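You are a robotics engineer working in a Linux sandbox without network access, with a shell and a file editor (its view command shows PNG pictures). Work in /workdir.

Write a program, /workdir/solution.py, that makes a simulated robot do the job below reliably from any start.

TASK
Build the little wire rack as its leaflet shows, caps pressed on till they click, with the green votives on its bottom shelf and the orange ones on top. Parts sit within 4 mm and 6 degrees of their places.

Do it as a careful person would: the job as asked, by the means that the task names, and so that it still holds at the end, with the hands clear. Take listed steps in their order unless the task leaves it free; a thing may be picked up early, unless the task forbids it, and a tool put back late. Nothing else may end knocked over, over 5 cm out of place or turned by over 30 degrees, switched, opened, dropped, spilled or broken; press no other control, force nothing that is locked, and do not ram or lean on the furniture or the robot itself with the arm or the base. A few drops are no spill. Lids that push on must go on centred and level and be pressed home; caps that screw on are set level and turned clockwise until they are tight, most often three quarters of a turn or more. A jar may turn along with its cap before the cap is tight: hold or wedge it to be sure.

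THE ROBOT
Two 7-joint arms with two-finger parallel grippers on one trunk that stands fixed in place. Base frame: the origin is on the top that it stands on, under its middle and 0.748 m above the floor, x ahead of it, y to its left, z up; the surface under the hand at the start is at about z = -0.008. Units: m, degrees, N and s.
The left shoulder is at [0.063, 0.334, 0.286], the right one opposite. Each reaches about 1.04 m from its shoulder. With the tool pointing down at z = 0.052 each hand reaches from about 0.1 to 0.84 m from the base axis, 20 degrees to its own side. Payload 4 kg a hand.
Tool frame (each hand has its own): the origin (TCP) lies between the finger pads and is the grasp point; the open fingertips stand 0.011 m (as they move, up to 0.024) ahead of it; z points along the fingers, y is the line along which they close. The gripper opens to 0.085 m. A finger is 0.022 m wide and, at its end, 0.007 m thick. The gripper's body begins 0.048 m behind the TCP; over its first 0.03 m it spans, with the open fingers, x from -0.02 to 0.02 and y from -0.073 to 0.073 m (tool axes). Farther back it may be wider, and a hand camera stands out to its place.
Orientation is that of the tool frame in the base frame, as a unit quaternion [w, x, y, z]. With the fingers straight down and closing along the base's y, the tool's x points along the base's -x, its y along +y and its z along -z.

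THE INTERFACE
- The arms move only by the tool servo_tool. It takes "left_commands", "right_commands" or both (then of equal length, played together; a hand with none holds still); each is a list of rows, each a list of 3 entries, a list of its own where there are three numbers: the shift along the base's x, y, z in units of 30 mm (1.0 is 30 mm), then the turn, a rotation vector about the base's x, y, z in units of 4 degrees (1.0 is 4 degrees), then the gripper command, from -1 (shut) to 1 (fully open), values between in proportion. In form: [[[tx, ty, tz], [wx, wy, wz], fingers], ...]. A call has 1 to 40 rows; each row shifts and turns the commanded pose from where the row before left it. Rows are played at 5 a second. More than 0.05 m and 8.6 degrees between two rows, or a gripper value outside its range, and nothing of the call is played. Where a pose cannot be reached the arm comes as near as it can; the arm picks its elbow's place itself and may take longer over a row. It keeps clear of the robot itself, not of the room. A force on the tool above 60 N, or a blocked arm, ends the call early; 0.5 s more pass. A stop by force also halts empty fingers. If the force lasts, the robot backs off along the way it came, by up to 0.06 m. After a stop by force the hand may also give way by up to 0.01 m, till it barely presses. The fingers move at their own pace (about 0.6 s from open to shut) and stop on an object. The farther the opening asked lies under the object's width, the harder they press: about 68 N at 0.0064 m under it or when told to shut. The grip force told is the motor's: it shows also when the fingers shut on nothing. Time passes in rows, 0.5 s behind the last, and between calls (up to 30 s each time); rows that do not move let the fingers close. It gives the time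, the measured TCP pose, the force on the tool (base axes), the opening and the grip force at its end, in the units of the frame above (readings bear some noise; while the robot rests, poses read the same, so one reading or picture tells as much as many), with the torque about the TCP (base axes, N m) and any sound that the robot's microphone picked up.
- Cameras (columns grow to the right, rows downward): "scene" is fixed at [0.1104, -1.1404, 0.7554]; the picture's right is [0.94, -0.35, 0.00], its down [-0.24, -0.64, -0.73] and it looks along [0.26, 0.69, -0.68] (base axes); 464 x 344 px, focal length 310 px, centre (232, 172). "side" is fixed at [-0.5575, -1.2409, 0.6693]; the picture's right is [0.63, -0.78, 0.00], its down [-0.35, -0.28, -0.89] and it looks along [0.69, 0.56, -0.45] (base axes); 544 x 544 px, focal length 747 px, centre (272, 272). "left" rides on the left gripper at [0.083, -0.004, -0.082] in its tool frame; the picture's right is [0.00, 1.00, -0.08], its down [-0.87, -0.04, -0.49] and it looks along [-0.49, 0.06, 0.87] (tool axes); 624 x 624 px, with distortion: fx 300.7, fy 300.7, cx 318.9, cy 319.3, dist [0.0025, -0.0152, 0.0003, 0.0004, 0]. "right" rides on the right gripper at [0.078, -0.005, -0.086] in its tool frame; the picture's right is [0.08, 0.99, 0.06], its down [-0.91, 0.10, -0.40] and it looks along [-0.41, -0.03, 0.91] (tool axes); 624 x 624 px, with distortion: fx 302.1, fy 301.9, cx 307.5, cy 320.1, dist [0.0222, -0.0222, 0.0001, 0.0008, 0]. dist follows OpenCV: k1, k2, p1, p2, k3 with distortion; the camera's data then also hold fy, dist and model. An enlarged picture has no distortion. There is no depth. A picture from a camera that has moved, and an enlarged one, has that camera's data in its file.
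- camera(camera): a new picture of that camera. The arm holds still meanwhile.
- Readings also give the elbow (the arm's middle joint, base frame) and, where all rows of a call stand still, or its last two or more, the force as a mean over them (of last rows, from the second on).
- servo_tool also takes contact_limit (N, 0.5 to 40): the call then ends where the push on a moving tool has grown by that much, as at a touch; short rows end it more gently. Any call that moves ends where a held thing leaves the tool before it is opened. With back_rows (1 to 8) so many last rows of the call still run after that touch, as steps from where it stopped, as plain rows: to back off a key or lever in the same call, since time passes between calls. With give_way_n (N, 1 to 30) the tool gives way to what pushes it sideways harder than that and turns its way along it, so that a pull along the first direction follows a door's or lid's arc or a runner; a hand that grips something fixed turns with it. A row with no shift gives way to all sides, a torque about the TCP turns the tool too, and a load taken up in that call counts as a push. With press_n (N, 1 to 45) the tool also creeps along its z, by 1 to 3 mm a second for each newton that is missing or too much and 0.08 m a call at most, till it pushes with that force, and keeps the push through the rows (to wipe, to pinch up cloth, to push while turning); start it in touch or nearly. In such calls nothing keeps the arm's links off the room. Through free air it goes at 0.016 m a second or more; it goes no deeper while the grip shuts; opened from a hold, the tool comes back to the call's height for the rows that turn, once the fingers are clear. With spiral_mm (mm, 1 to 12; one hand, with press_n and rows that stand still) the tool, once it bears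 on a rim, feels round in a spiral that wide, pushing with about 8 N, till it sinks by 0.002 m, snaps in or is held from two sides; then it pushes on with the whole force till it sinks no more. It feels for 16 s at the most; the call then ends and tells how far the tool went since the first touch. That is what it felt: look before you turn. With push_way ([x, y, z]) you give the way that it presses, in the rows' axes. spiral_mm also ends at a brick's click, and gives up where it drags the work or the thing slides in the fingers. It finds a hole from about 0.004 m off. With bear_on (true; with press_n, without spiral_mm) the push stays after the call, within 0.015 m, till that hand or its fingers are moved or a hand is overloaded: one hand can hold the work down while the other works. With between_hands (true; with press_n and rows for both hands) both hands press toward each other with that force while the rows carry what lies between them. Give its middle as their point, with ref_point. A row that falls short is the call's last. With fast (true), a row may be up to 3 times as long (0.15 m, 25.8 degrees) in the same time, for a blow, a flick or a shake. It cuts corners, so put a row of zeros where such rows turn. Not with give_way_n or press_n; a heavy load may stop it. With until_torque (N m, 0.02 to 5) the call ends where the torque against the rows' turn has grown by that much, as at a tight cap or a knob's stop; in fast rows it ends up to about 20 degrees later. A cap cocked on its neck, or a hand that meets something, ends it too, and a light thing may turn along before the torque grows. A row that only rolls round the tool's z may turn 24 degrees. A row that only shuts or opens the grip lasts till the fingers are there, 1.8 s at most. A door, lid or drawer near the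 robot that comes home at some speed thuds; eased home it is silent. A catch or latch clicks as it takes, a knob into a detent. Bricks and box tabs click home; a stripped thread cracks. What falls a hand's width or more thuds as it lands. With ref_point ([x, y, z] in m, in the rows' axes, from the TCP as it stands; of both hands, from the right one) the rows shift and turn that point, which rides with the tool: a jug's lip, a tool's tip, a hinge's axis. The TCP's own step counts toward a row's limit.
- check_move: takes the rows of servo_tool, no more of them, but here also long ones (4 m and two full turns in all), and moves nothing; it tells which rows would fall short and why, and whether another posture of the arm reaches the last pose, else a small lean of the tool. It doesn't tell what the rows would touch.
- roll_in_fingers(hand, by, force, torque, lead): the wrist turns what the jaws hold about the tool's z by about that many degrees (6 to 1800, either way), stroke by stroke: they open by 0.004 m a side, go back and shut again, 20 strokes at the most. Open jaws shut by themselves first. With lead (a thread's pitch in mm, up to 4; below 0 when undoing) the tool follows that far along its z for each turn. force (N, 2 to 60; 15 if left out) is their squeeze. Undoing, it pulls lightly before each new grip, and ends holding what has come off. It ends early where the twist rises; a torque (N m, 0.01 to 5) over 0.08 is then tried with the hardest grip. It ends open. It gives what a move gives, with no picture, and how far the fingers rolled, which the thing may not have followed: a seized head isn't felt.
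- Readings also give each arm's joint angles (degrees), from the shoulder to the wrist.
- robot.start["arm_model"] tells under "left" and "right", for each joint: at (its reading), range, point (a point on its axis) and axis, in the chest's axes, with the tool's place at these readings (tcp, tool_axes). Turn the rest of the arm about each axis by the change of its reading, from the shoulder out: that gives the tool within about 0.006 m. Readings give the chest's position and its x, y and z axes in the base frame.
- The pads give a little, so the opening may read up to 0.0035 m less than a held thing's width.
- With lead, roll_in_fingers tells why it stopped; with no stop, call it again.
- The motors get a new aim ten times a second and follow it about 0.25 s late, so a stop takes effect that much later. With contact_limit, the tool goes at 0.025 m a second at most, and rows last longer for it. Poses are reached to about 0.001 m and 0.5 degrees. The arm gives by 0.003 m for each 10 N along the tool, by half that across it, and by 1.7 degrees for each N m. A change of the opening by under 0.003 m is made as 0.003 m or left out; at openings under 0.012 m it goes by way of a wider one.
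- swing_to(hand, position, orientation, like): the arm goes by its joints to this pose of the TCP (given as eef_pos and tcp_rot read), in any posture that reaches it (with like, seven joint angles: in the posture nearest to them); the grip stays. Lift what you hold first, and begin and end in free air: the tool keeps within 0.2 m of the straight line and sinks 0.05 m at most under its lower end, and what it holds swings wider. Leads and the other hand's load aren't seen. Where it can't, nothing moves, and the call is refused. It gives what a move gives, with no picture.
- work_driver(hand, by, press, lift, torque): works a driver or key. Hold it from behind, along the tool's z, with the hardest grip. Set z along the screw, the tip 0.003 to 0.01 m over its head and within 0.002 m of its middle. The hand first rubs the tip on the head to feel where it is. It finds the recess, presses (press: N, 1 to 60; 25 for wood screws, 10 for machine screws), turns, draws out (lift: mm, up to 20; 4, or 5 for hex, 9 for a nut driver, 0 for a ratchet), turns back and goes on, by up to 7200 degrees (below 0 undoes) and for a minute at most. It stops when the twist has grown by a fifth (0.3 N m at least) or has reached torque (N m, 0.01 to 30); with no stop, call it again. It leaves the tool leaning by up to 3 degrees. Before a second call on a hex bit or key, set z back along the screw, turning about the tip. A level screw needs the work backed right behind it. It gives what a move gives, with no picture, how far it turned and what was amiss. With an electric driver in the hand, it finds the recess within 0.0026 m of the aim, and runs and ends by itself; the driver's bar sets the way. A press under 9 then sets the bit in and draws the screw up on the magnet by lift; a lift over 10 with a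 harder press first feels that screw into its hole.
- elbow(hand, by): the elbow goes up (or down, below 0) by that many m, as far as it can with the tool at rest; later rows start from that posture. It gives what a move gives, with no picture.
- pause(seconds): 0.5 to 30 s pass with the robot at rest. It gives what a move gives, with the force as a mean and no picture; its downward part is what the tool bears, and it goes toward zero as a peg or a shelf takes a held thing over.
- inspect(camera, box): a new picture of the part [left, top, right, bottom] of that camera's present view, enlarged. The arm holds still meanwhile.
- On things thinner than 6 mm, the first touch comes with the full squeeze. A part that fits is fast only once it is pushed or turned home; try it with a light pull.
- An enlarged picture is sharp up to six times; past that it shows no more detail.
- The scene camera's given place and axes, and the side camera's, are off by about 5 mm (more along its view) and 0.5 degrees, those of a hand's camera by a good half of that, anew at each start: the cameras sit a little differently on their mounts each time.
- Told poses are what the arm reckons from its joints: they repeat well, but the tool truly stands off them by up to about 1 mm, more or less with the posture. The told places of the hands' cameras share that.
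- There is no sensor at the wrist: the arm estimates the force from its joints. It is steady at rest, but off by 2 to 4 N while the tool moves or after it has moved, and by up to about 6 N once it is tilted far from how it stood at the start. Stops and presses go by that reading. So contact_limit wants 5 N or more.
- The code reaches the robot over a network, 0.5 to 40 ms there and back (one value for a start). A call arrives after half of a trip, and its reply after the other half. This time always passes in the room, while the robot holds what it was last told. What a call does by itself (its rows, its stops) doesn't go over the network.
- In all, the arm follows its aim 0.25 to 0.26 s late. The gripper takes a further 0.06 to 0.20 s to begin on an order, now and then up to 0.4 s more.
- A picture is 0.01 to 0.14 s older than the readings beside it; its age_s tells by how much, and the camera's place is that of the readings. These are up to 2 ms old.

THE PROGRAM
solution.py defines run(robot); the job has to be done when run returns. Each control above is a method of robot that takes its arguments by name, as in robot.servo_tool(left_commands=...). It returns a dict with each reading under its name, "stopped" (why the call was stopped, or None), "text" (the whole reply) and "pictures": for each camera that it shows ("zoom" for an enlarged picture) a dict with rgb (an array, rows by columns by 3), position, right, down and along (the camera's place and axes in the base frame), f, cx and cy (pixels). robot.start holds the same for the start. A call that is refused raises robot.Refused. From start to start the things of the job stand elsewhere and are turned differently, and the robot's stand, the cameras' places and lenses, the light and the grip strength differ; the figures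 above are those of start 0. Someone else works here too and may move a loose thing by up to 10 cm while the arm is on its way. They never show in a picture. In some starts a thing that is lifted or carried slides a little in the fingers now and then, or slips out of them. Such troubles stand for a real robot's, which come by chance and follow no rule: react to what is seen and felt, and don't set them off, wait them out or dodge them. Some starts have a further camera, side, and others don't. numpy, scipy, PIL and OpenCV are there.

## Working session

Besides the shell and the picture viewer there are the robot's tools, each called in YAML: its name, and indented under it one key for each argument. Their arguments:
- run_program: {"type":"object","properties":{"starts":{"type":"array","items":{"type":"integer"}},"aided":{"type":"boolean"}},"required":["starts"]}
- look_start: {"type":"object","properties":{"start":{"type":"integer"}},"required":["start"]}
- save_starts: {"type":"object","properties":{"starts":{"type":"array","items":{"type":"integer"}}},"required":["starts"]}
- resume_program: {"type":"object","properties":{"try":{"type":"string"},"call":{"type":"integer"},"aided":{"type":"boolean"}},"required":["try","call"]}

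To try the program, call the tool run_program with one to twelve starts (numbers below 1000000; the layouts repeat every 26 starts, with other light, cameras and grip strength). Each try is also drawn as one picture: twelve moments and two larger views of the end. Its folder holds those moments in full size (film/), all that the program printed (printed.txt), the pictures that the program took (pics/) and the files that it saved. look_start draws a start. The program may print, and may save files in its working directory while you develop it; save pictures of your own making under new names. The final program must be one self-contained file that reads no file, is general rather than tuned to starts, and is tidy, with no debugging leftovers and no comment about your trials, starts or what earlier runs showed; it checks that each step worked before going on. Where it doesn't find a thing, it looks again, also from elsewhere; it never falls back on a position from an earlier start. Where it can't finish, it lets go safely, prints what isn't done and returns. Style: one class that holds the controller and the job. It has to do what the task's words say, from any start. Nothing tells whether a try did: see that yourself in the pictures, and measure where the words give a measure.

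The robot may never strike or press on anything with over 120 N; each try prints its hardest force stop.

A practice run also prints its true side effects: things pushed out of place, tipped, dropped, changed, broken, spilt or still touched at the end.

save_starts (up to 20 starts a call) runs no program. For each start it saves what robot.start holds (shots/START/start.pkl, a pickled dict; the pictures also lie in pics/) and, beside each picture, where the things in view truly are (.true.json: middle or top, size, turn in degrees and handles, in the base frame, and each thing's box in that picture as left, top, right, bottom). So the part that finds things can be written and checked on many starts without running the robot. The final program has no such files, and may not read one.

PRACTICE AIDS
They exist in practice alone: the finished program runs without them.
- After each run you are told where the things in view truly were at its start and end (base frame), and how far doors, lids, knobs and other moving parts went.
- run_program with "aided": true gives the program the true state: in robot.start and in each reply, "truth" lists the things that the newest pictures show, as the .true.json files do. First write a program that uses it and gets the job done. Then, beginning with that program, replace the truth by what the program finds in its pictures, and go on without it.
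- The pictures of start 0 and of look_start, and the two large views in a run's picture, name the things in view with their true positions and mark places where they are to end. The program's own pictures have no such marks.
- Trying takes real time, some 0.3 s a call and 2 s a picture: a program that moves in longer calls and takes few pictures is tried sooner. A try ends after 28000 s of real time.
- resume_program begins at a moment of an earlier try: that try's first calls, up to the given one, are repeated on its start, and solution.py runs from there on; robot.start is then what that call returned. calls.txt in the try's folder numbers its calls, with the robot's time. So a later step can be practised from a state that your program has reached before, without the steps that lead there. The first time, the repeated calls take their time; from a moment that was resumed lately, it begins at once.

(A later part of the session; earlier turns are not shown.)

```bash
cd /workdir && cat src/e_find.py src/f_arm.py
```

```text
# ---------------------------------------------------------------- finding parts on the table
# An area is (x from, y from, x to, y to). Maps of it have x along their columns and y along their rows.

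TABLE = np.array([-0.12, -0.95, 0.85, 0.6])
GRAIN, CELL = 0.8 * MM, 0.07
LEANING = rot(60 * DEG * X)


def area_around(point):
    return TABLE if point is None else point[[0, 1, 0, 1]] + (-0.25, -0.25, 0.25, 0.25)


def laid_flat(view, area, height, grain=GRAIN, slant=1.3):
    """What the view shows of a level plane: its place in the area's map, its colours and where they hold."""
    eye = view.pose[:3, 3]
    rows, columns = view.hidden.shape
    corners = (np.array([(0, 0), (columns, 0), (0, rows), (columns, rows)]) - view.centre) / view.f
    rays = np.c_[corners, np.ones(4)] @ view.pose[:3, :3].T
    spread = eye[:2] + (eye[2] - height) * np.clip(rays[:, :2] / np.maximum(-rays[:, 2:], 0.05), -slant, slant)
    low, high = ((np.clip([spread.min(0), spread.max(0)], area[:2], area[2:]) - area[:2]) / grain).astype(int)
    if min(high - low) < 8 or eye[2] < height:
        return None
    origin = np.append(area[:2] + low * grain, height)
    lens = np.array([[view.f, 0, view.centre[0]], [0, view.f, view.centre[1]], [0, 0, 1]])
    warp = lens @ view.pose[:3, :3].T @ np.c_[grain * X, grain * Y, origin - eye]
    rgb, seen = (cv2.warpPerspective(image, warp, tuple(high - low), flags=cv2.WARP_INVERSE_MAP | way)
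                 for image, way in ((view.rgb, cv2.INTER_LINEAR), (1 - view.hidden, cv2.INTER_NEAREST)))
    return np.s_[low[1]:high[1], low[0]:high[0]], rgb, cv2.erode(seen, np.ones((7, 7), np.uint8))


def map_size(area, grain=GRAIN):
    return int((area[3] - area[1]) / grain) + 1, int((area[2] - area[0]) / grain) + 1


def level_edges(views, area, height, slant=1.3):
    """The mean edge field of the views on a level plane: only edges at that height add up."""
    total, count = np.zeros((*map_size(area), 2), np.float32), np.full(map_size(area), 0.5, np.float32)
    for window, rgb, seen in filter(None, (laid_flat(view, area, height, GRAIN, slant) for view in views)):
        for top in range(0, len(rgb), 256):
            band = np.s_[top:top + 256]
            total[window][band] += edge_field(tone_of(rgb[band]), 0.05) * seen[band, :, None]
        count[window] += seen
    total /= count[..., None]
    return total


def ring_map(field, radii):
    span = int(max(radii) / GRAIN) + 2
    v, u = np.mgrid[-span:span + 1, -span:span + 1]
    band = sum(np.maximum(1 - abs(np.hypot(u, v) - radius / GRAIN), 0) for radius in radii)
    return sum(cv2.filter2D(plane, -1, band * wave(2 * np.arctan2(v, u)) / band.sum())
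               for plane, wave in zip(cv2.split(field), (np.cos, np.sin)))


def peaks(score, count, spacing):
    """The pixels of the highest scores, at least the spacing apart."""
    score, found = score.copy(), []
    for _ in range(count):
        _, top, _, spot = cv2.minMaxLoc(score)
        if top > 0.06:
            found.append(np.array(spot, float))
            cv2.circle(score, spot, int(spacing), 0, -1)
    return found


def shelf_guesses(score, kind):
    """Pixels and headings at which all four corners of a shelf lie on rings."""
    yaws = np.arange(0, 2 * np.pi, 0.4 * DEG)
    corners = np.array([mark.offset[0] + 1j * mark.offset[1] for mark in kind.marks]) / GRAIN * np.exp(1j * yaws)[:, None]
    widened, found = cv2.dilate(score, np.ones((3, 3), np.uint8)), []
    for (u, v), first in itertools.product(peaks(score, 30, 12), (0, 1)):
        spots = u + 1j * v + corners - corners[:, first:first + 1]
        total = np.sqrt(np.maximum(sample(widened, np.dstack([spots.real, spots.imag])), 0)).sum(1)
        middle = spots[total.argmax()].mean()
        found.append((total.max(), np.array([middle.real, middle.imag]), yaws[total.argmax()]))
    return [guess[1:] for guess in sorted(found, key=lambda guess: -guess[0])[:20]]


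def rail_guesses(field, count):
    """Pixels and headings of straight bars that stand alone and end after a rail's length."""
    small = cv2.split(cv2.resize(field, None, fx=1 / 3, fy=1 / 3, interpolation=cv2.INTER_AREA))
    v, u = np.mgrid[-36:37, -36:37] * 2.4
    best, heading = np.zeros_like(small[0]), np.zeros_like(small[0])
    for yaw in np.arange(0, np.pi, 2.5 * DEG):
        along, across = abs(u * np.cos(yaw) + v * np.sin(yaw)), abs(v * np.cos(yaw) - u * np.sin(yaw))
        line = np.clip(2 - across / 2, 0, 1)
        bar, ends, sides = line * (along < 58), line * (abs(along - 75) < 9), (abs(across - 9) < 4) * (along < 58)
        score = cv2.filter2D(-float(np.cos(2 * yaw)) * small[0] - float(np.sin(2 * yaw)) * small[1], -1,
                             bar / bar.sum() - 0.5 * ends / ends.sum() - 0.7 * sides / sides.sum())
        heading[score > best] = yaw
        best = np.maximum(best, score)
    return [(3 * spot + 1, heading[int(spot[1]), int(spot[0])] + turn)
            for spot in peaks(best, count // 2, 7) for turn in (0, np.pi)]


def ring_colour(view, pose, height, radius, side=0):
    """The colour along a level ring on the part: all round, or on its near (1) or far (-1) side."""
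    eye = apply(inverse(pose), view.pose[:3, 3]) * side
    angles = np.arctan2(eye[1], eye[0]) + np.linspace(-1, 1, 25) * (0.5 if side else 3)
    ring = apply(pose, [radius * bearing(angle) + height * Z for angle in angles])
    return np.median(sample(view.rgb, project(view, ring)[None])[0], axis=0) + 4.0


def looks_black(view, cap, pose):
    height, radius = cap.rings
    return ring_colour(view, pose, height, 0.75 * radius).sum() < 0.85 * ring_colour(view, pose, height, 2.5 * radius).sum()


def redness(view, votive, pose):
    """How much redder than green a votive's glass is, against its white wax: about 0.9 if orange, -0.2 if green."""
    height, outer, inner = votive.rings
    glass = (ring_colour(view, pose, height, (outer + inner) / 2) * ring_colour(view, pose, 0.7 * height, 0.97 * outer, 1)
             * ring_colour(view, pose, 0.9 * height, inner, -1)) / ring_colour(view, pose, 0.8 * height, 0.3 * inner) ** 3
    return np.log(glass[0] / glass[1])


def best_views(views, point):
    showing = [view for view in views if in_sight(view, project(view, [point]), 15)[0]]
    return sorted(showing, key=lambda view: apart(view.pose[:3, 3], point))[:4]


def examine(views, kind, pose):
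    """Check a guess in the views that show it best; gives the part, with how well it matches."""
    sightings, turn = [], 2 * DEG * (kind.name == "rail")
    for mark in kind.waiting:
        showing = best_views(views, apply(pose, mark.offset + mark.shape.at.mean(0)))
        sightings.append([seen for view in showing if (kind.name != "cap" or looks_black(view, kind, pose))
                          and (seen := sight(view, mark, pose, 10 * MM if turn else 3 * MM, (0, 0, turn)))])
    clear = [seen for group in sightings for seen in group if seen.match > 0.3]
    if turn and clear:
        pose = frame(pose[:3, 3], max(clear, key=lambda seen: seen.match).pose[:3, :3])
    if clear:
        pose = settle(pose, clear, [5 * MM, 5 * MM, 0.5 * MM, 0, 0, 2 * DEG], noise=0.5 * MM)
    fill = [0.15] * (min(len(views), 2) if len(sightings) == 1 else 1)
    matches = [sorted([seen.match * agrees(seen, pose, 3 * MM) for seen in group] + fill)[-len(fill):] for group in sightings]
    part = Record(kind=kind, pose=pose, sightings=sightings, match=np.mean(matches))
    if kind.name == "votive":
        part.redness = np.median([redness(view, kind, pose) for view in showing] or 0)
    return part


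def spot(views, kind, area, table, known, tries=30):
    """The parts of a kind that stand in the area, other than the known ones; the best matches come first."""
    height, *radii = kind.rings
    field = level_edges(views, area, table + kind.rests + height)
    if not radii:
        guesses = rail_guesses(field, tries)
    elif len(kind.marks) > 1:
        guesses = shelf_guesses(ring_map(field, radii), kind)
    else:
        guesses = [(pixel, 0) for pixel in peaks(ring_map(field, radii), tries, radii[0] / GRAIN)]

    def vacant(pose, others):
        return clearance(apply(pose, [0.5 * height * Z]), [block for part in others for block in blocks_of(part)]) > 5 * MM

    checked, found = [], []
    for pixel, yaw in guesses:
        pose = upright(np.append(area[:2] + pixel * GRAIN, table + kind.rests), yaw)
        if vacant(pose, known) and (not radii or all(apart(pose[:3, 3], part.pose[:3, 3]) > 5 * MM for part in checked)):
            checked.append(examine(views, kind, pose))
    for part in sorted(checked, key=lambda part: -part.match):
        found += [part] if vacant(part.pose, known + found) else []
    return found


def tumbled(kind, tilts):
    """Axes for a part in all headings at each of the tilts, close enough that its ends are never far off."""
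    for tilt in np.multiply(tilts, DEG):
        count = int(max(np.sin(tilt), len(kind.spins) == 2) * 2 * np.pi * kind.size / (3 * MM)) + 1
        yield from (rot(yaw * Z) @ rot(tilt * X) for yaw in np.arange(count) * 2 * np.pi / count)


def guesses_near(view, kind, ground, tilts):
    """The poses of a fallen part over a cell of the ground that look likeliest in one view."""
    per_metre = view.f / apply(inverse(view.pose), ground + 0.025 * Z)[2]
    middle, margin = project(view, ground + 0.025 * Z), (CELL + 1.6 * kind.size) * per_metre
    window, found = crop(view, middle - margin, middle + margin, int(MM * per_metre + 0.5) or 1), []
    window.field, window.per_metre = cv2.blur(edge_field(window.tone), (3, 3)), per_metre * window.f / view.f
    for axes in tumbled(kind, tilts):
        lowest = (kind.sparse.at @ axes[2]).min()
        pose = frame(ground - axes @ kind.middle * (1, 1, 0) + (5 * MM - lowest) * Z, axes)
        found += best_shifts(window, kind.sparse, pose, 0.65 * CELL, 1)
    return sorted(found, key=lambda guess: -guess[0])[:8]


def confirm(views, kind, pose):
    """Fit a guess from the first view to all the views; gives the part, with how well it matches."""
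    way = apply(pose, kind.middle) - views[0].pose[:3, 3]
    rough = [window for view in views if (window := window_on(view, kind.sparse, pose, 0.025, MM))]
    for window in rough:
        window.field = cv2.blur(window.field, (3, 3))
    pose = max((shifted(pose, way * lower * MM / abs(way[2])) for lower in range(-30, 13, 3)),
               key=lambda pose: edge_match(kind.sparse, pose, rough))
    slack = np.r_[[2 * MM] * 3, np.array([1, 1, len(kind.spins) == 2]) * 2 * MM / kind.size]
    step = minimize(lambda step: -edge_match(kind.sparse, nudged(pose, step * slack, frame(kind.middle)), rough), np.zeros(6),
                    method="Nelder-Mead", options=dict(initial_simplex=np.eye(7, 6, -1) * 2, maxfev=150)).x
    pose = nudged(pose, step * slack, frame(kind.middle))
    fine = [window for view in views if (window := window_on(view, kind.whole, pose, 3 * MM))]
    pose = fit_edges(kind.whole, pose, fine, slack, (2, 1.2), frame(kind.middle))
    matches = sorted([edge_match(kind.whole, pose, [window]) for window in fine] + [0.15])
    return Record(kind=kind, pose=pose, match=np.mean(matches[-2:]), views=views, rough=np.mean(sorted([edge_match(kind.sparse, pose, [w]) for w in rough]+[.15])[-2:]))


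def seek(views, kind, cells, tilts):
    """Parts of a kind that lie anyhow over the cells; the best matches come first."""
    guesses = []
    for ground in cells:
        for view in best_views(views, ground)[:1]:
            guesses += [(*guess, view) for guess in guesses_near(view, kind, ground, tilts)]
    return sorted((confirm([view] + without(best_views(views, apply(pose, kind.middle)), view)[:2], kind, pose)
                   for _, pose, view in sorted(guesses, key=lambda guess: -guess[0])[:120]), key=lambda part: -part.match - part.rough)


def gauge(views, area, table):
    """The kit's scale and the table's height, from collars that show in more than one view."""
    shelf = make_kit(1.0)["shelf"]
    collar, sightings, height = Record(shape=shelf.marks[0].shape, offset=np.zeros(3)), [], table + COLLAR * MM
    for view in views:
        around = view.pose[[0, 1, 0, 1], 3] + (-0.4, -0.4, 0.4, 0.4)
        for pixel in peaks(ring_map(level_edges([view], around, height), (10 * MM, 5.45 * MM)), 6, 12):
            seen = sight(view, collar, frame(np.append(around[:2] + pixel * GRAIN, height)), 2 * MM)
            seen = seen and sight(view, collar, seen.pose, MM)
            if seen and seen.match > 0.5:
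                sightings.append(seen)
    votes = []
    for a, b in itertools.combinations(sightings, 2):
        base, gap = b.eye - a.eye, (a.point - a.eye) - (b.point - b.eye)
        if np.linalg.norm(base) > 0.08:
            scale = base @ gap / (gap @ gap)
            if abs(scale - 1) < 0.2 and np.linalg.norm(base - scale * gap) < 4 * MM:
                votes.append((scale, a.eye[2] + scale * (a.point[2] - a.eye[2] - COLLAR * MM)))
    return np.median(votes, axis=0) if len(votes) >= 3 else None


def regauge(shelves):
    """The factor by which the scale is off, and the table's height, from the corners of whole shelves."""
    factors, heights = [], []
    for shelf in shelves:
        corners = []
        for mark, group in zip(shelf.kind.marks, shelf.sightings):
            group = [seen for seen in group if seen.match > 0.4 and agrees(seen, shelf.pose, 4 * MM)]
            if len(group) > 1:
                pose = settle(shelf.pose, group, [5 * MM] * 3 + [0] * 3, noise=0.3 * MM)
                corners.append((apply(pose, mark.offset), mark.offset))
                heights.append(pose[2, 3])
        factors += [apart(a, b) / apart(p, q) for (a, p), (b, q) in itertools.combinations(corners, 2)
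                    if apart(p, q) > 0.15]
    return (np.median(factors), np.median(heights)) if factors else None


def seen_from(plane, view):
    return Record(**{**vars(view), "pose": inverse(plane) @ view.pose})


def printed_points(views, area):
    """Points of print that two views share, on boards that lean back from the robot."""
    plane, extent = frame(0.6 * X, rot(-90 * DEG * Z) @ LEANING), np.array([-area[3], -0.15, -area[1], 0.4])
    sift, shots, points = cv2.SIFT_create(1200, contrastThreshold=0.015), [], [np.zeros((0, 3))]
    for view in views:
        if view.pose[0, 3] > 0.4 and (flat := laid_flat(seen_from(plane, view), extent, 0, 1.5 * MM, 3)):
            keys, codes = sift.detectAndCompute(*flat[1:])
            if len(keys) > 10:
                spots = extent[:2] + (cv2.KeyPoint_convert(keys) + (flat[0][1].start, flat[0][0].start)) * 1.5 * MM
                eye = view.pose[:3, 3]
                shots.append((eye, unit(apply(plane, np.c_[spots, 0 * spots[:, 0]]) - eye), codes))
    for (a, rays_a, codes_a), (b, rays_b, codes_b) in itertools.combinations(shots, 2):
        for best, second in cv2.BFMatcher().knnMatch(codes_a, codes_b, 2):
            if best.distance < 0.8 * second.distance:
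                rays = np.c_[rays_a[best.queryIdx], -rays_b[best.trainIdx]]
                lengths = np.linalg.lstsq(rays, b - a, rcond=None)[0]
                if np.linalg.norm(rays @ lengths - (b - a)) < 3 * MM:
                    points.append(a + lengths[0] * rays[:, 0])
    return np.vstack(points)


def leaflets(views, area, table):
    """The room that the leaflets take: slabs through planes full of print, as wide as their side edges show."""
    points, found = printed_points(views, area) - table * Z, []
    points = points[(points[:, 2] > 0.01) & (points[:, 2] < 0.3)]
    while len(points) > 25:
        planes = []
        for yaw in np.arange(-130, -50, 0.5) * DEG:
            axes = rot(yaw * Z) @ LEANING
            depths = np.sort(points @ axes[:, 2])
            counts = np.searchsorted(depths, depths + 4 * MM) - np.arange(len(depths))
            planes.append((counts.max(), yaw, depths[counts.argmax()] + 2 * MM, axes))
        count, _, depth, axes = max(planes)
        if count < 25:
            break
        plane = frame(depth / axes[0, 2] * X, axes)
        along, _, off = apply(inverse(plane), points).T
        inked = np.sort(along[abs(off) < 3 * MM])
        counts = np.searchsorted(inked, inked + 0.44) - np.arange(len(inked))
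        first, last = np.percentile(inked[counts.argmax():][:counts.max()], (2, 98))
        extent = np.array([last - 0.5, 0.01, first + 0.5, 0.22])
        plane = shifted(plane, table * Z)
        upright_edges = level_edges([seen_from(plane, view) for view in views], extent, 0, 3)[..., 0].mean(0)
        left, right = np.meshgrid(*[extent[0] + GRAIN * np.arange(len(upright_edges))] * 2)
        score = (upright_edges + upright_edges[:, None]) * (left < first) * (right > last) * (abs(right - left - 0.42) < 0.05)
        left, right = (left.flat[score.argmax()], right.flat[score.argmax()]) if score.max() > 0.6 else (first, last)
        slab = plane @ frame(((left + right) / 2, 0, -0.055), rot(-90 * DEG * X))
        found.append(block(slab, 0, 0.32, ((right - left) / 2 + 5 * MM, 0.06)))
        points = points[(along < left - 0.05) | (along > right + 0.05)]
    return found


# ---------------------------------------------------------------- the arms
# Postures keep the elbow up, over the line from the shoulder to the wrist. Angles are in radians.

UPPER, FORE, WRIST = 0.4208, 0.3143, 0.3095
LOWEST, HIGHEST = np.array([(-165, -115, -1, 14, -91, -112, -160), (165, 115, 1, 144, 91, 112, 160)]) * DEG
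HOVER, LIFT = 0.06, 0.035


def pointing(yaw, tilt=0.0):
    """The axes of a tool that points down with its camera toward the yaw, tilted about the line it closes along."""
    return rot(yaw * Z) @ rot(tilt * Y) * (1, -1, -1)


def backed(tool, by=HOVER):
    return shifted(tool, -by * tool[:3, 2])


def hovering(tool, by=HOVER):
    """Where a laden hand waits: back along the tool, so that its camera sees the place, and clear of it."""
    return shifted(backed(tool, by), max(0.045 + by * tool[2, 2], 0) * Z)


def posture(hand, tool):
    reach = apply(tool, -WRIST * Z) - hand.shoulder
    turn = np.arctan2(reach[1], reach[0])
    bend = np.arccos(np.clip((reach @ reach - UPPER ** 2 - FORE ** 2) / (2 * UPPER * FORE), -1, 1))
    lean = np.arctan2(np.hypot(*reach[:2]), reach[2]) - np.arctan2(FORE * np.sin(bend), UPPER + FORE * np.cos(bend))
    wrist = (rot(turn * Z) @ rot((lean + bend) * Y)).T @ tool[:3, :3] * (-1, -1, 1)
    roll = wrap(np.arctan2(wrist[1, 2], wrist[0, 2]), np.pi)
    wrist = rot(-roll * Z) @ wrist
    return np.array([turn, lean, 0, bend, roll, np.arctan2(wrist[0, 2], wrist[2, 2]), np.arctan2(wrist[1, 0], wrist[1, 1])])


def links(hand, angles):
    """The frames of the upper arm, the forearm and the tool."""
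    turn, lean, _, bend, roll, pitch, spin = angles
    upper = frame(hand.shoulder, rot(turn * Z) @ rot(lean * Y))
    fore = upper @ frame(UPPER * Z, rot(bend * Y))
    return upper, fore, fore @ frame(FORE * Z, rot(roll * Z) @ rot(pitch * Y)) @ upright(WRIST * Z, spin + np.pi)


def strain(hand, tool):
    """How awkward the pose is for the arm; infinite if it is out of reach."""
    angles = posture(hand, tool)
    if (angles < LOWEST).any() or (angles > HIGHEST).any():
        return np.inf
    bend, roll, _, spin = angles[3:] / DEG
    return 0.8 * ((bend - 80) / 63) ** 8 + 0.5 * (roll / 90) ** 2 + 0.6 * (spin / 160) ** 4


def raised(hand, tool, height):
    """The pose lifted to that height, and drawn in as far as the arm's reach demands."""
    tool = shifted(tool, max(height - tool[2, 3], 0) * Z)
    reach = apply(tool, -WRIST * Z) - hand.shoulder
    excess = np.hypot(*reach[:2]) - np.sqrt(max(0.712 ** 2 - reach[2] ** 2, 0.01))
    return shifted(tool, -max(excess, 0) * unit(reach * (1, 1, 0)))


def climb(hand, tool, height, step=0.04):
    count = max(int(np.ceil((height - tool[2, 3]) / step)), 1)
    return [raised(hand, tool, z) for z in np.linspace(tool[2, 3], height, count + 1)[1:]]


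def sweep(hand, start, end):
    """The poses that the tool passes when the arm goes by its joints."""
    first, last = posture(hand, start), posture(hand, end)
    count = int((abs(last - first) / (4, 4, 4, 6, 10, 10, 12)).max() / DEG) + 2
    return [links(hand, angles)[2] for angles in np.linspace(first, last, count)]


def column_blocks(hand):
    foot = frame(hand.shoulder * (1, 1, 0))
    return [block(foot, -0.02, 0.004, (0.053, 0.053)), block(foot, 0, 0.29, rounding=0.056)]


def arm_blocks(hand, tool):
    upper, fore, _ = links(hand, posture(hand, tool))
    return [block(upper, 0, UPPER + 0.05, rounding=0.06), block(fore, 0, FORE + 0.05, rounding=0.06),
            block(tool, -WRIST, 0.025, rounding=0.11), *column_blocks(hand)]


def hand_balls(opening, kind=None, hold=None):
    """Small balls that cover the hand and what it holds: their places in the tool frame, and their radii."""
    balls = []
    for index, hull in enumerate(hand_hulls(opening)):
        counts = [int(np.linalg.norm(hull[7] - hull[7 - corner]) / (0.009 if index < 6 else 0.014)) + 2 for corner in (4, 2, 1)]
        grid = np.stack(np.meshgrid(*(np.linspace(0, 1, count) for count in counts)), -1).reshape(-1, 3)
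        grid = grid[(grid % 1 == 0).any(1)]
        weights = abs(1 - np.array(list(itertools.product((0, 1), repeat=3))) - grid[:, None]).prod(2)
        balls.append(np.c_[weights @ hull, np.full(len(grid), 0 if index < 6 else 4 * MM)])
    if kind:
        balls.append(np.pad(apply(hold, kind.whole.at[::4]), ((0, 0), (0, 1))))
    balls = np.vstack(balls)
    return balls[:, :3], balls[:, 3]


def room(hand, tool, balls, blocks, enough):
    """The least gap between the arm in this pose and the blocks, or between its hand and the arm itself."""
    upper, fore, _ = links(hand, posture(hand, tool))
    bones = [apply(link, np.outer(np.linspace(*span, 9), Z))
             for link, span in ((upper, (0.08, UPPER)), (fore, (0, FORE)), (tool, (-WRIST, -0.15)))]
    own = column_blocks(hand) + [block(upper, 0, UPPER, rounding=0.045)]
    return min(clearance(np.vstack(bones), blocks, 0.052, enough), clearance(apply(tool, balls[0]), blocks + own, balls[1], enough))


def station_cost(hand, tool, empty, laden, blocks, table):
    """How awkward it is to work in this pose: to come and go along the tool and straight up."""
    heights = apply(tool, empty[0])[:, 2] - table
    headroom = heights[empty[1] > 0].min()
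    if abs(tool[2, 1]) > 0.22 or heights.min() < -MM or headroom < 0.01:
        return np.inf
    cost = max(strain(hand, pose) for pose in (tool, backed(tool), hovering(tool)))
    if cost == np.inf:
        return cost
    stops = [(backed(tool, by), empty) for by in (0, HOVER / 2)]
    stops += [(pose, laden) for pose in (hovering(tool), shifted(tool, LIFT * Z), *climb(hand, backed(tool), 0.3, 0.06))]
    gap = min(15 * MM, headroom - 0.01)
    for pose, balls in stops:
        gap = room(hand, pose, balls, blocks, gap)
        if gap < 0:
            return np.inf
    return cost + 4 * (1 - gap / (15 * MM)) ** 2 + 15 * max(0.09 - headroom, 0)


def route(hand, start, goal, balls, blocks, table):
    """A low way to the goal that keeps clear: poses to rise through, to swing to and to sink through."""
    best, least = None, np.inf
    for height in np.arange(max(min(start[2, 3], goal[2, 3], 0.45), 0.2), 0.5, 0.035):
        up, down = climb(hand, start, height), [goal] + climb(hand, goal, height)
        first, last = posture(hand, up[-1]), posture(hand, down[-1])
        halfway = links(hand, (first + last) / 2)[2]
        wide = frame(hand.shoulder * (1, 1, 0) + 0.45 * bearing((first[0] + last[0]) / 2) + height * Z, halfway[:3, :3])
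        for detour, via in enumerate(([halfway] * int(abs(first - last)[:6].max() > 70 * DEG), [raised(hand, wide, height)])):
            cost, gap, stops = height + 0.05 * detour, 0.04, [up[-1], *via, down[-1]]
            if cost + 4 * MM / gap >= least or detour and strain(hand, via[0]) == np.inf:
                continue
            for tool in (pose for leg in zip(stops, stops[1:]) for pose in sweep(hand, *leg)):
                gap = min(gap, apply(tool, balls[0])[:, 2].min() - table - 0.11)
                gap = room(hand, tool, balls, blocks, gap) if gap > 0 else gap
            if gap > 0 and cost + 4 * MM / gap < least:
                best, least = (up, stops[1:], down[-2::-1]), cost + 4 * MM / gap
    return best
```

```bash
cd /workdir && sed -n 1,290p src/g_job.py
```

```text
# ---------------------------------------------------------------- the job

ROUNDS = {"right": [(-10, 0), (-55, 0), (-95, 0), (-50, 1), (-24, 1), (2, 1), (28, 1), (32, 0)],
          "left": [(-2, 0), (-8, 1), (-35, 1), (-40, 0)]}
PARKED = {"right": -85, "left": 35}
SET_DOWN = Record(depth=0.0, marks=[])


class Setback(Exception):
    """Something has not worked as meant."""


class RackBuilder:
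    def __init__(self, robot):
        self.robot = robot
        self.hands = [Record(name=name, side=side, shoulder=np.array([0.06, -0.33 * side, 0.2857]), opening=0.085,
                             load=None, grip=None, hold=None, parked=False) for name, side in (("right", 1), ("left", -1))]
        self.clicked, self.scans = False, 0
        self.note(robot.start)
        for hand in self.hands:
            picture = robot.start["pictures"][hand.name]
            hand.lens = picture["rgb"], picture["f"], (picture["cx"], picture["cy"])
            hand.mount = hand.told_mount = inverse(hand.tool) @ self.camera_pose(picture)
        self.table, self.ground, self.scale, self.kit, self.steps = -0.005, None, None, None, None
        self.rack, self.loose, self.fitted, self.holders = None, [], [], []
        self.fixtures = [block(frame((0.03, 0, 0)), 0, 0.14, rounding=0.058), block(frame((-0.17, 0, 0)), 0, 1, (0.23, 0.04))]

    # ------------------------------------------------------------ moving

    def note(self, reply):
        for hand in self.hands:
            if hand.name + "_eef_pos" in reply:
                axes = Rotation.from_quat(np.roll(reply[hand.name + "_tcp_rot"], -1)).as_matrix()
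                hand.tool = frame(reply[hand.name + "_eef_pos"], axes)
                hand.force, hand.width = np.array(reply[hand.name + "_ft_force"]), reply[hand.name + "_gripper_width"]
        self.clicked |= any(sound in str(reply.get("heard")) for sound in ("snap", "click"))

    def call(self, control, **arguments):
        reply = getattr(self.robot, control)(**arguments)
        self.note(reply)
        for hand in self.hands:
            if hand.load:
                hand.load.pose = hand.tool @ hand.hold
                if hand.width < hand.opening + MM:
                    name, hand.load = hand.load.kind.name, None
                    raise Setback(f"a {name} slipped out of the fingers")
        return reply

    def move(self, hand, *poses, step=0.03, rest=2, **limits):
        """Go straight through the poses; tells whether that went without a stop."""
        fingers, rows = min(hand.opening / 0.0425 - 1, 1.0), []
        for last, pose in zip((hand.tool, *poses), poses):
            shift, turn = (pose - last)[:3, 3], rotvec(pose[:3, :3] @ last[:3, :3].T) / DEG
            count = int(max(np.linalg.norm(shift) / step, np.linalg.norm(turn) / 4)) + 1
            rows += [[(shift / count / 0.03).tolist(), (turn / count / 4).tolist(), fingers]] * count
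        rows += [[[0, 0, 0], [0, 0, 0], fingers]] * rest
        return not any(self.call("servo_tool", **{hand.name + "_commands": rows[first:first + 40]}, **limits)["stopped"]
                       for first in range(0, len(rows), 40))

    def touch_down(self, hand, height):
        """Sink gently, to that height at most; tells whether the hand met something."""
        return not self.move(hand, shifted(hand.tool, (height - hand.tool[2, 3]) * Z), step=1.2 * MM, contact_limit=6)

    def set_fingers(self, hand, opening):
        if opening != hand.opening:
            hand.opening = opening
            self.move(hand, rest=3)

    def swing(self, hand, tool):
        """Go by the joints, or row by row where that is refused; tells whether that went without a stop."""
        angles = posture(hand, tool) / DEG * (hand.side, 1, 1, 1, -hand.side, 1, -hand.side)
        try:
            return not self.call("swing_to", hand=hand.name, position=tool[:3, 3].tolist(), like=angles.tolist(),
                                 orientation=np.roll(Rotation.from_matrix(tool[:3, :3]).as_quat(), 1).tolist())["stopped"]
        except self.robot.Refused:
            return self.move(hand, *sweep(hand, hand.tool, tool))

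    def other(self, hand):
        return self.hands[hand is self.hands[0]]

    def obstacles(self, *ignored):
        parts = without(self.loose + self.fitted, *ignored)
        return self.fixtures + self.holders + [solid for part in parts for solid in blocks_of(part)]

    def note_holders(self, parts):
        """The blocks that posts and rails wait on stay in the way after these have left them."""
        for part in parts:
            if part.kind.rests and part.kind.name == "rail":
                self.holders.append(block(part.pose @ frame(0.02 * Y), -part.kind.rests, LEG * MM, (0.085, 0.038)))
            elif part.kind.rests:
                self.holders += [block(part.pose, -part.kind.rests, 0, rounding=0.02), block(part.pose, 0, STUD * MM, rounding=5 * MM)]

    def fly(self, hand, goal):
        other = self.other(hand)
        balls = hand_balls(hand.width, hand.load and hand.load.kind, hand.hold)
        way = route(hand, hand.tool, goal, balls, self.obstacles(hand.load) + arm_blocks(other, other.tool), self.table)
        if way is None:
            raise Setback(f"the {hand.name} arm has no clear way")
        up, swings, down = way
        hand.parked = False
        if not (self.move(hand, *up, step=0.045, rest=0) and all(self.swing(hand, pose) for pose in swings)
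                and self.move(hand, *down) and np.linalg.norm((hand.tool - goal)[:3, 3]) < 0.01):
            raise Setback(f"the {hand.name} arm was stopped on its way")

    @staticmethod
    def lookout(hand, degrees, radius, height, tilt=0.0):
        position = hand.shoulder * (1, 1, 0) + radius * bearing(degrees * DEG) + height * Z
        return frame(position, pointing(degrees * DEG, tilt))

    def parking(self, hand):
        return self.lookout(hand, PARKED[hand.name], 0.34, 0.42)

    def park(self, hand):
        if not hand.parked:
            self.fly(hand, self.parking(hand))
            hand.parked = True

    def travel(self, hand, goal):
        self.park(self.other(hand))
        self.fly(hand, goal)

    # ------------------------------------------------------------ looking

    @staticmethod
    def camera_pose(picture):
        left, _, right = np.linalg.svd(np.array([picture["right"], picture["down"], picture["along"]]).T)
        return frame(picture["position"], left @ right)

    def picture(self, hand, box):
        picture = self.call("inspect", camera=hand.name, box=[int(edge) for edge in box])["pictures"]["zoom"]
        hand.tool = self.camera_pose(picture) @ inverse(hand.told_mount)
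        return make_view(hand, picture["rgb"], picture["f"], (picture["cx"] - 0.5, picture["cy"] - 0.5))

    def zoom(self, hand, shape, pose, margin):
        """An enlarged view of the shape; None if too little of it is in sight."""
        wide = make_view(hand, *hand.lens)
        points, pixels, _ = outline(shape, pose, wide)
        if len(points) < max(12, 0.2 * len(shape.at)):
            return None
        low, high, size = pixels.min(0), pixels.max(0), len(wide.hidden)
        depth = np.median(apply(inverse(wide.pose) @ pose, points)[:, 2])
        half = int(np.clip(max(high - low) / 2 + margin * wide.f / depth + 6, size / 12, size / 2))
        middle = np.clip((low + high) // 2, half, size - half)
        return self.picture(hand, [*(middle - half), *(middle + half)])

    def calibrate(self, hand):
        """Find how the camera sits on the hand, from its view of the open finger pads."""
        wide, views = make_view(hand, *hand.lens), []
        for pad in apply(hand.tool, np.array([(3, 45, -5), (3, -45, -5)]) * MM):
            half = int(0.03 * wide.f / apply(inverse(wide.pose), pad)[2])
            middle = np.clip(project(wide, pad).astype(int), half, len(wide.hidden) - half)
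            views.append(self.picture(hand, [*(middle - half), *(middle + half)]))
            views[-1].pose, views[-1].hidden[:] = hand.told_mount, 0
        tool = find_tool(views)
        if tool is not None:
            hand.mount = inverse(tool) @ hand.told_mount

    def scan(self, around=None):
        """Sharp views of the table, or only around a point; each time from somewhat different places."""
        views, turn = [], (0, 11, -11)[self.scans % 3]
        self.scans += 1
        stops = [(hand, self.lookout(hand, degrees + turn, 0.31 + 0.19 * far, 0.34, -5 * DEG * far))
                 for hand in self.hands for degrees, far in ROUNDS[hand.name]]
        if around is not None:
            nearest = np.argsort([apart(apply(tool, 0.08 * X), around) for _, tool in stops])[:4]
            stops = [stops[index] for index in sorted(nearest)]
        for hand, tool in stops:
            self.travel(hand, tool)
            if hand.mount is hand.told_mount and hand.width > 0.084:
                self.calibrate(hand)
            views.append(stitched([self.picture(hand, (u, v, u + 224, v + 224)) for v in (0, 200) for u in (0, 200, 400)]))
        return views

    def size_up(self, views):
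        """Learn the kit's scale, the table's height and where the leaflets and the wall behind them stand."""
        rough = gauge(views, TABLE, self.table)
        fine = rough is not None and regauge(spot(views, make_kit(rough[0])["shelf"], TABLE, rough[1], [])[:2])
        if fine:
            self.scale, self.table = rough[0] * fine[0], fine[1]
            self.kit, self.steps = make_kit(self.scale), make_steps(self.scale)
            boards = leaflets(views, TABLE, self.table)
            self.fixtures += boards + [block(upright(board.pose[:3, 3], yaw_of(board.pose)) @ frame(0.28 * Y), -1, 1, (1.5, 0.2))
                                       for board in boards[:1]]

    def missing(self, name):
        return COUNTS[name] - sum(part.kind.name == name for part in self.loose + self.fitted)

    def survey(self, around=None):
        """Find the parts whose places are unknown: first around the point, then all over the table."""
        for around in (around, None, None):
            views = self.scan(around)
            if not self.kit:
                self.size_up(views)
            for name in filter(self.missing, COUNTS if self.kit else ()):
                found = spot(views, self.kit[name], area_around(around), self.table, self.loose + self.fitted)
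                found = [part for part in found[:self.missing(name)] if part.match > 0.4]
                self.loose += found
                self.note_holders(found)
            del views
            if not any(map(self.missing, COUNTS)):
                return

    def find_again(self, lost):
        """Seek a part anew, along with those that stood in one holder with it."""
        around = lost.pose[:3, 3]
        self.loose = [part for part in without(self.loose, lost)
                      if not (part.kind.rests and lost.kind.rests and apart(part.pose[:3, 3], around) < 0.1)]
        self.survey(around)

    def measure(self, hand, marks, pose, reach, slack, needed=1):
        """Sight the marks of a thing near the pose; gives its true pose, or None if too few of them show."""
        sightings = []
        for mark in marks:
            view = self.zoom(hand, mark.shape, pose @ frame(mark.offset), reach)
            seen = view and sight(view, mark, pose, reach, slack[3:] * (len(marks) == 1))
            if seen and seen.match > 0.35:
                sightings.append(seen)
        return consensus(pose, sightings, slack, needed)

    def feel(self, hand):
        """Measure how the part sits in the fingers; tells whether it could be seen."""
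        kind, pose = hand.load.kind, hand.tool @ hand.hold
        shots = [(view, mark) for mark in kind.held if (view := self.zoom(hand, mark.shape, pose @ frame(mark.offset), 14 * MM))]
        held = held_pose(shots, kind, hand.tool @ hand.hold, hand.tool)
        if held is not None:
            hand.hold = inverse(hand.tool) @ held
        return held is not None

    def look_from_above(self, pose, middle, hands, turn=90):
        """Bring a camera over a point of a thing, to look at it across its length; gives the camera's hand."""
        options, blocks = [], self.obstacles()
        for hand in hands:
            balls = hand_balls(hand.width)
            for half, more, tilt in itertools.product((0, 180), (-22, 0, 22), (0, 15, -15, 30, -30)):
                yaw = yaw_of(pose) + (turn + half + more) * DEG
                tool = frame(apply(pose, middle), pointing(yaw, tilt * DEG)) @ frame((-0.03, 0, -0.15))
                cost = strain(hand, tool) + abs(tilt) / 15 + 0.3 * hand.parked
                for higher in (0, 0.05, 0.1, 0.15) if cost < np.inf else ():
                    station = raised(hand, tool, tool[2, 3] + higher)
                    if room(hand, station, balls, blocks + column_blocks(self.other(hand)), 0.03) >= 0.03:
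                        options.append((cost + 20 * higher + 0.1 * abs(wrap(yaw - yaw_of(hand.tool))), hand, station))
                        break
        if not options:
            raise Setback("no camera can be brought over the work")
        _, hand, tool = min(options, key=lambda option: option[0])
        self.travel(hand, tool)
        return hand

    def set_rack(self, pose):
        for part in self.fitted:
            part.pose = pose @ part.place

    def find_rack(self, step):
        """Measure where the rack stands, at the level that the step works on."""
        covers = [solid for part in step.done for solid in blocks_of(Record(kind=part.kind, pose=part.place))]
        marks = [mark for mark in step.marks if clearance(mark.offset[None], covers) > MM]
        marks += [Record(shape=mark.shape, offset=apply(part.place, mark.offset)) for part in step.done for mark in part.kind.marks]
        middle = np.mean([mark.offset for mark in step.marks], axis=0)
        slack = STANDING * (1, 1, 6 if len(self.fitted) == 1 else 1, 1, 1, 1)
        for turn in 90, 55, 125:
            hand = self.look_from_above(self.rack.pose, middle, self.hands, turn)
            pose = self.measure(hand, marks, self.rack.pose, 10 * MM, slack, needed=3)
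            if pose is not None:
                self.set_rack(pose)
                return
            around = self.rack.pose[:3, 3]
            deck = max(part.place[2, 3] + part.kind.rings[0] for part in self.fitted if "shelf" in part.kind.name)
            kind = Record(**{**vars(self.rack.kind), "waiting": marks, "rings": (deck, self.rack.kind.rings[1])})
            for found in spot(self.scan(around), kind, area_around(around), self.table, self.loose)[:1]:
                if found.match > 0.35:
                    yaw = yaw_of(self.rack.pose)
                    self.set_rack(upright(found.pose[:3, 3], yaw + wrap(yaw_of(found.pose) - yaw, np.pi)))
        raise Setback("the rack is not to be found")

    # ------------------------------------------------------------ planning

    def choose(self, parts, place, coming=(), gone=()):
        """The part, the hand, the grip and the part's turns that make the move to the place easiest."""
        kind, best = parts[0].kind, Record(cost=np.inf)
        for grip, hand in itertools.product(sorted(kind.grips, key=lambda grip: grip.cost), self.hands):
            cost = grip.cost + 0.5 * hand.parked
            if cost >= best.cost:
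                continue
            empty, laden = hand_balls(grip.opening), hand_balls(grip.width, kind, inverse(grip.pose))

            def stations(pose, *ignored):
                blocks = [*self.obstacles(*ignored, *gone), *column_blocks(self.other(hand)), *coming]
                tools = [(spin, pose @ upright((0, 0, 0), spin) @ grip.pose) for spin in kind.spins]
```

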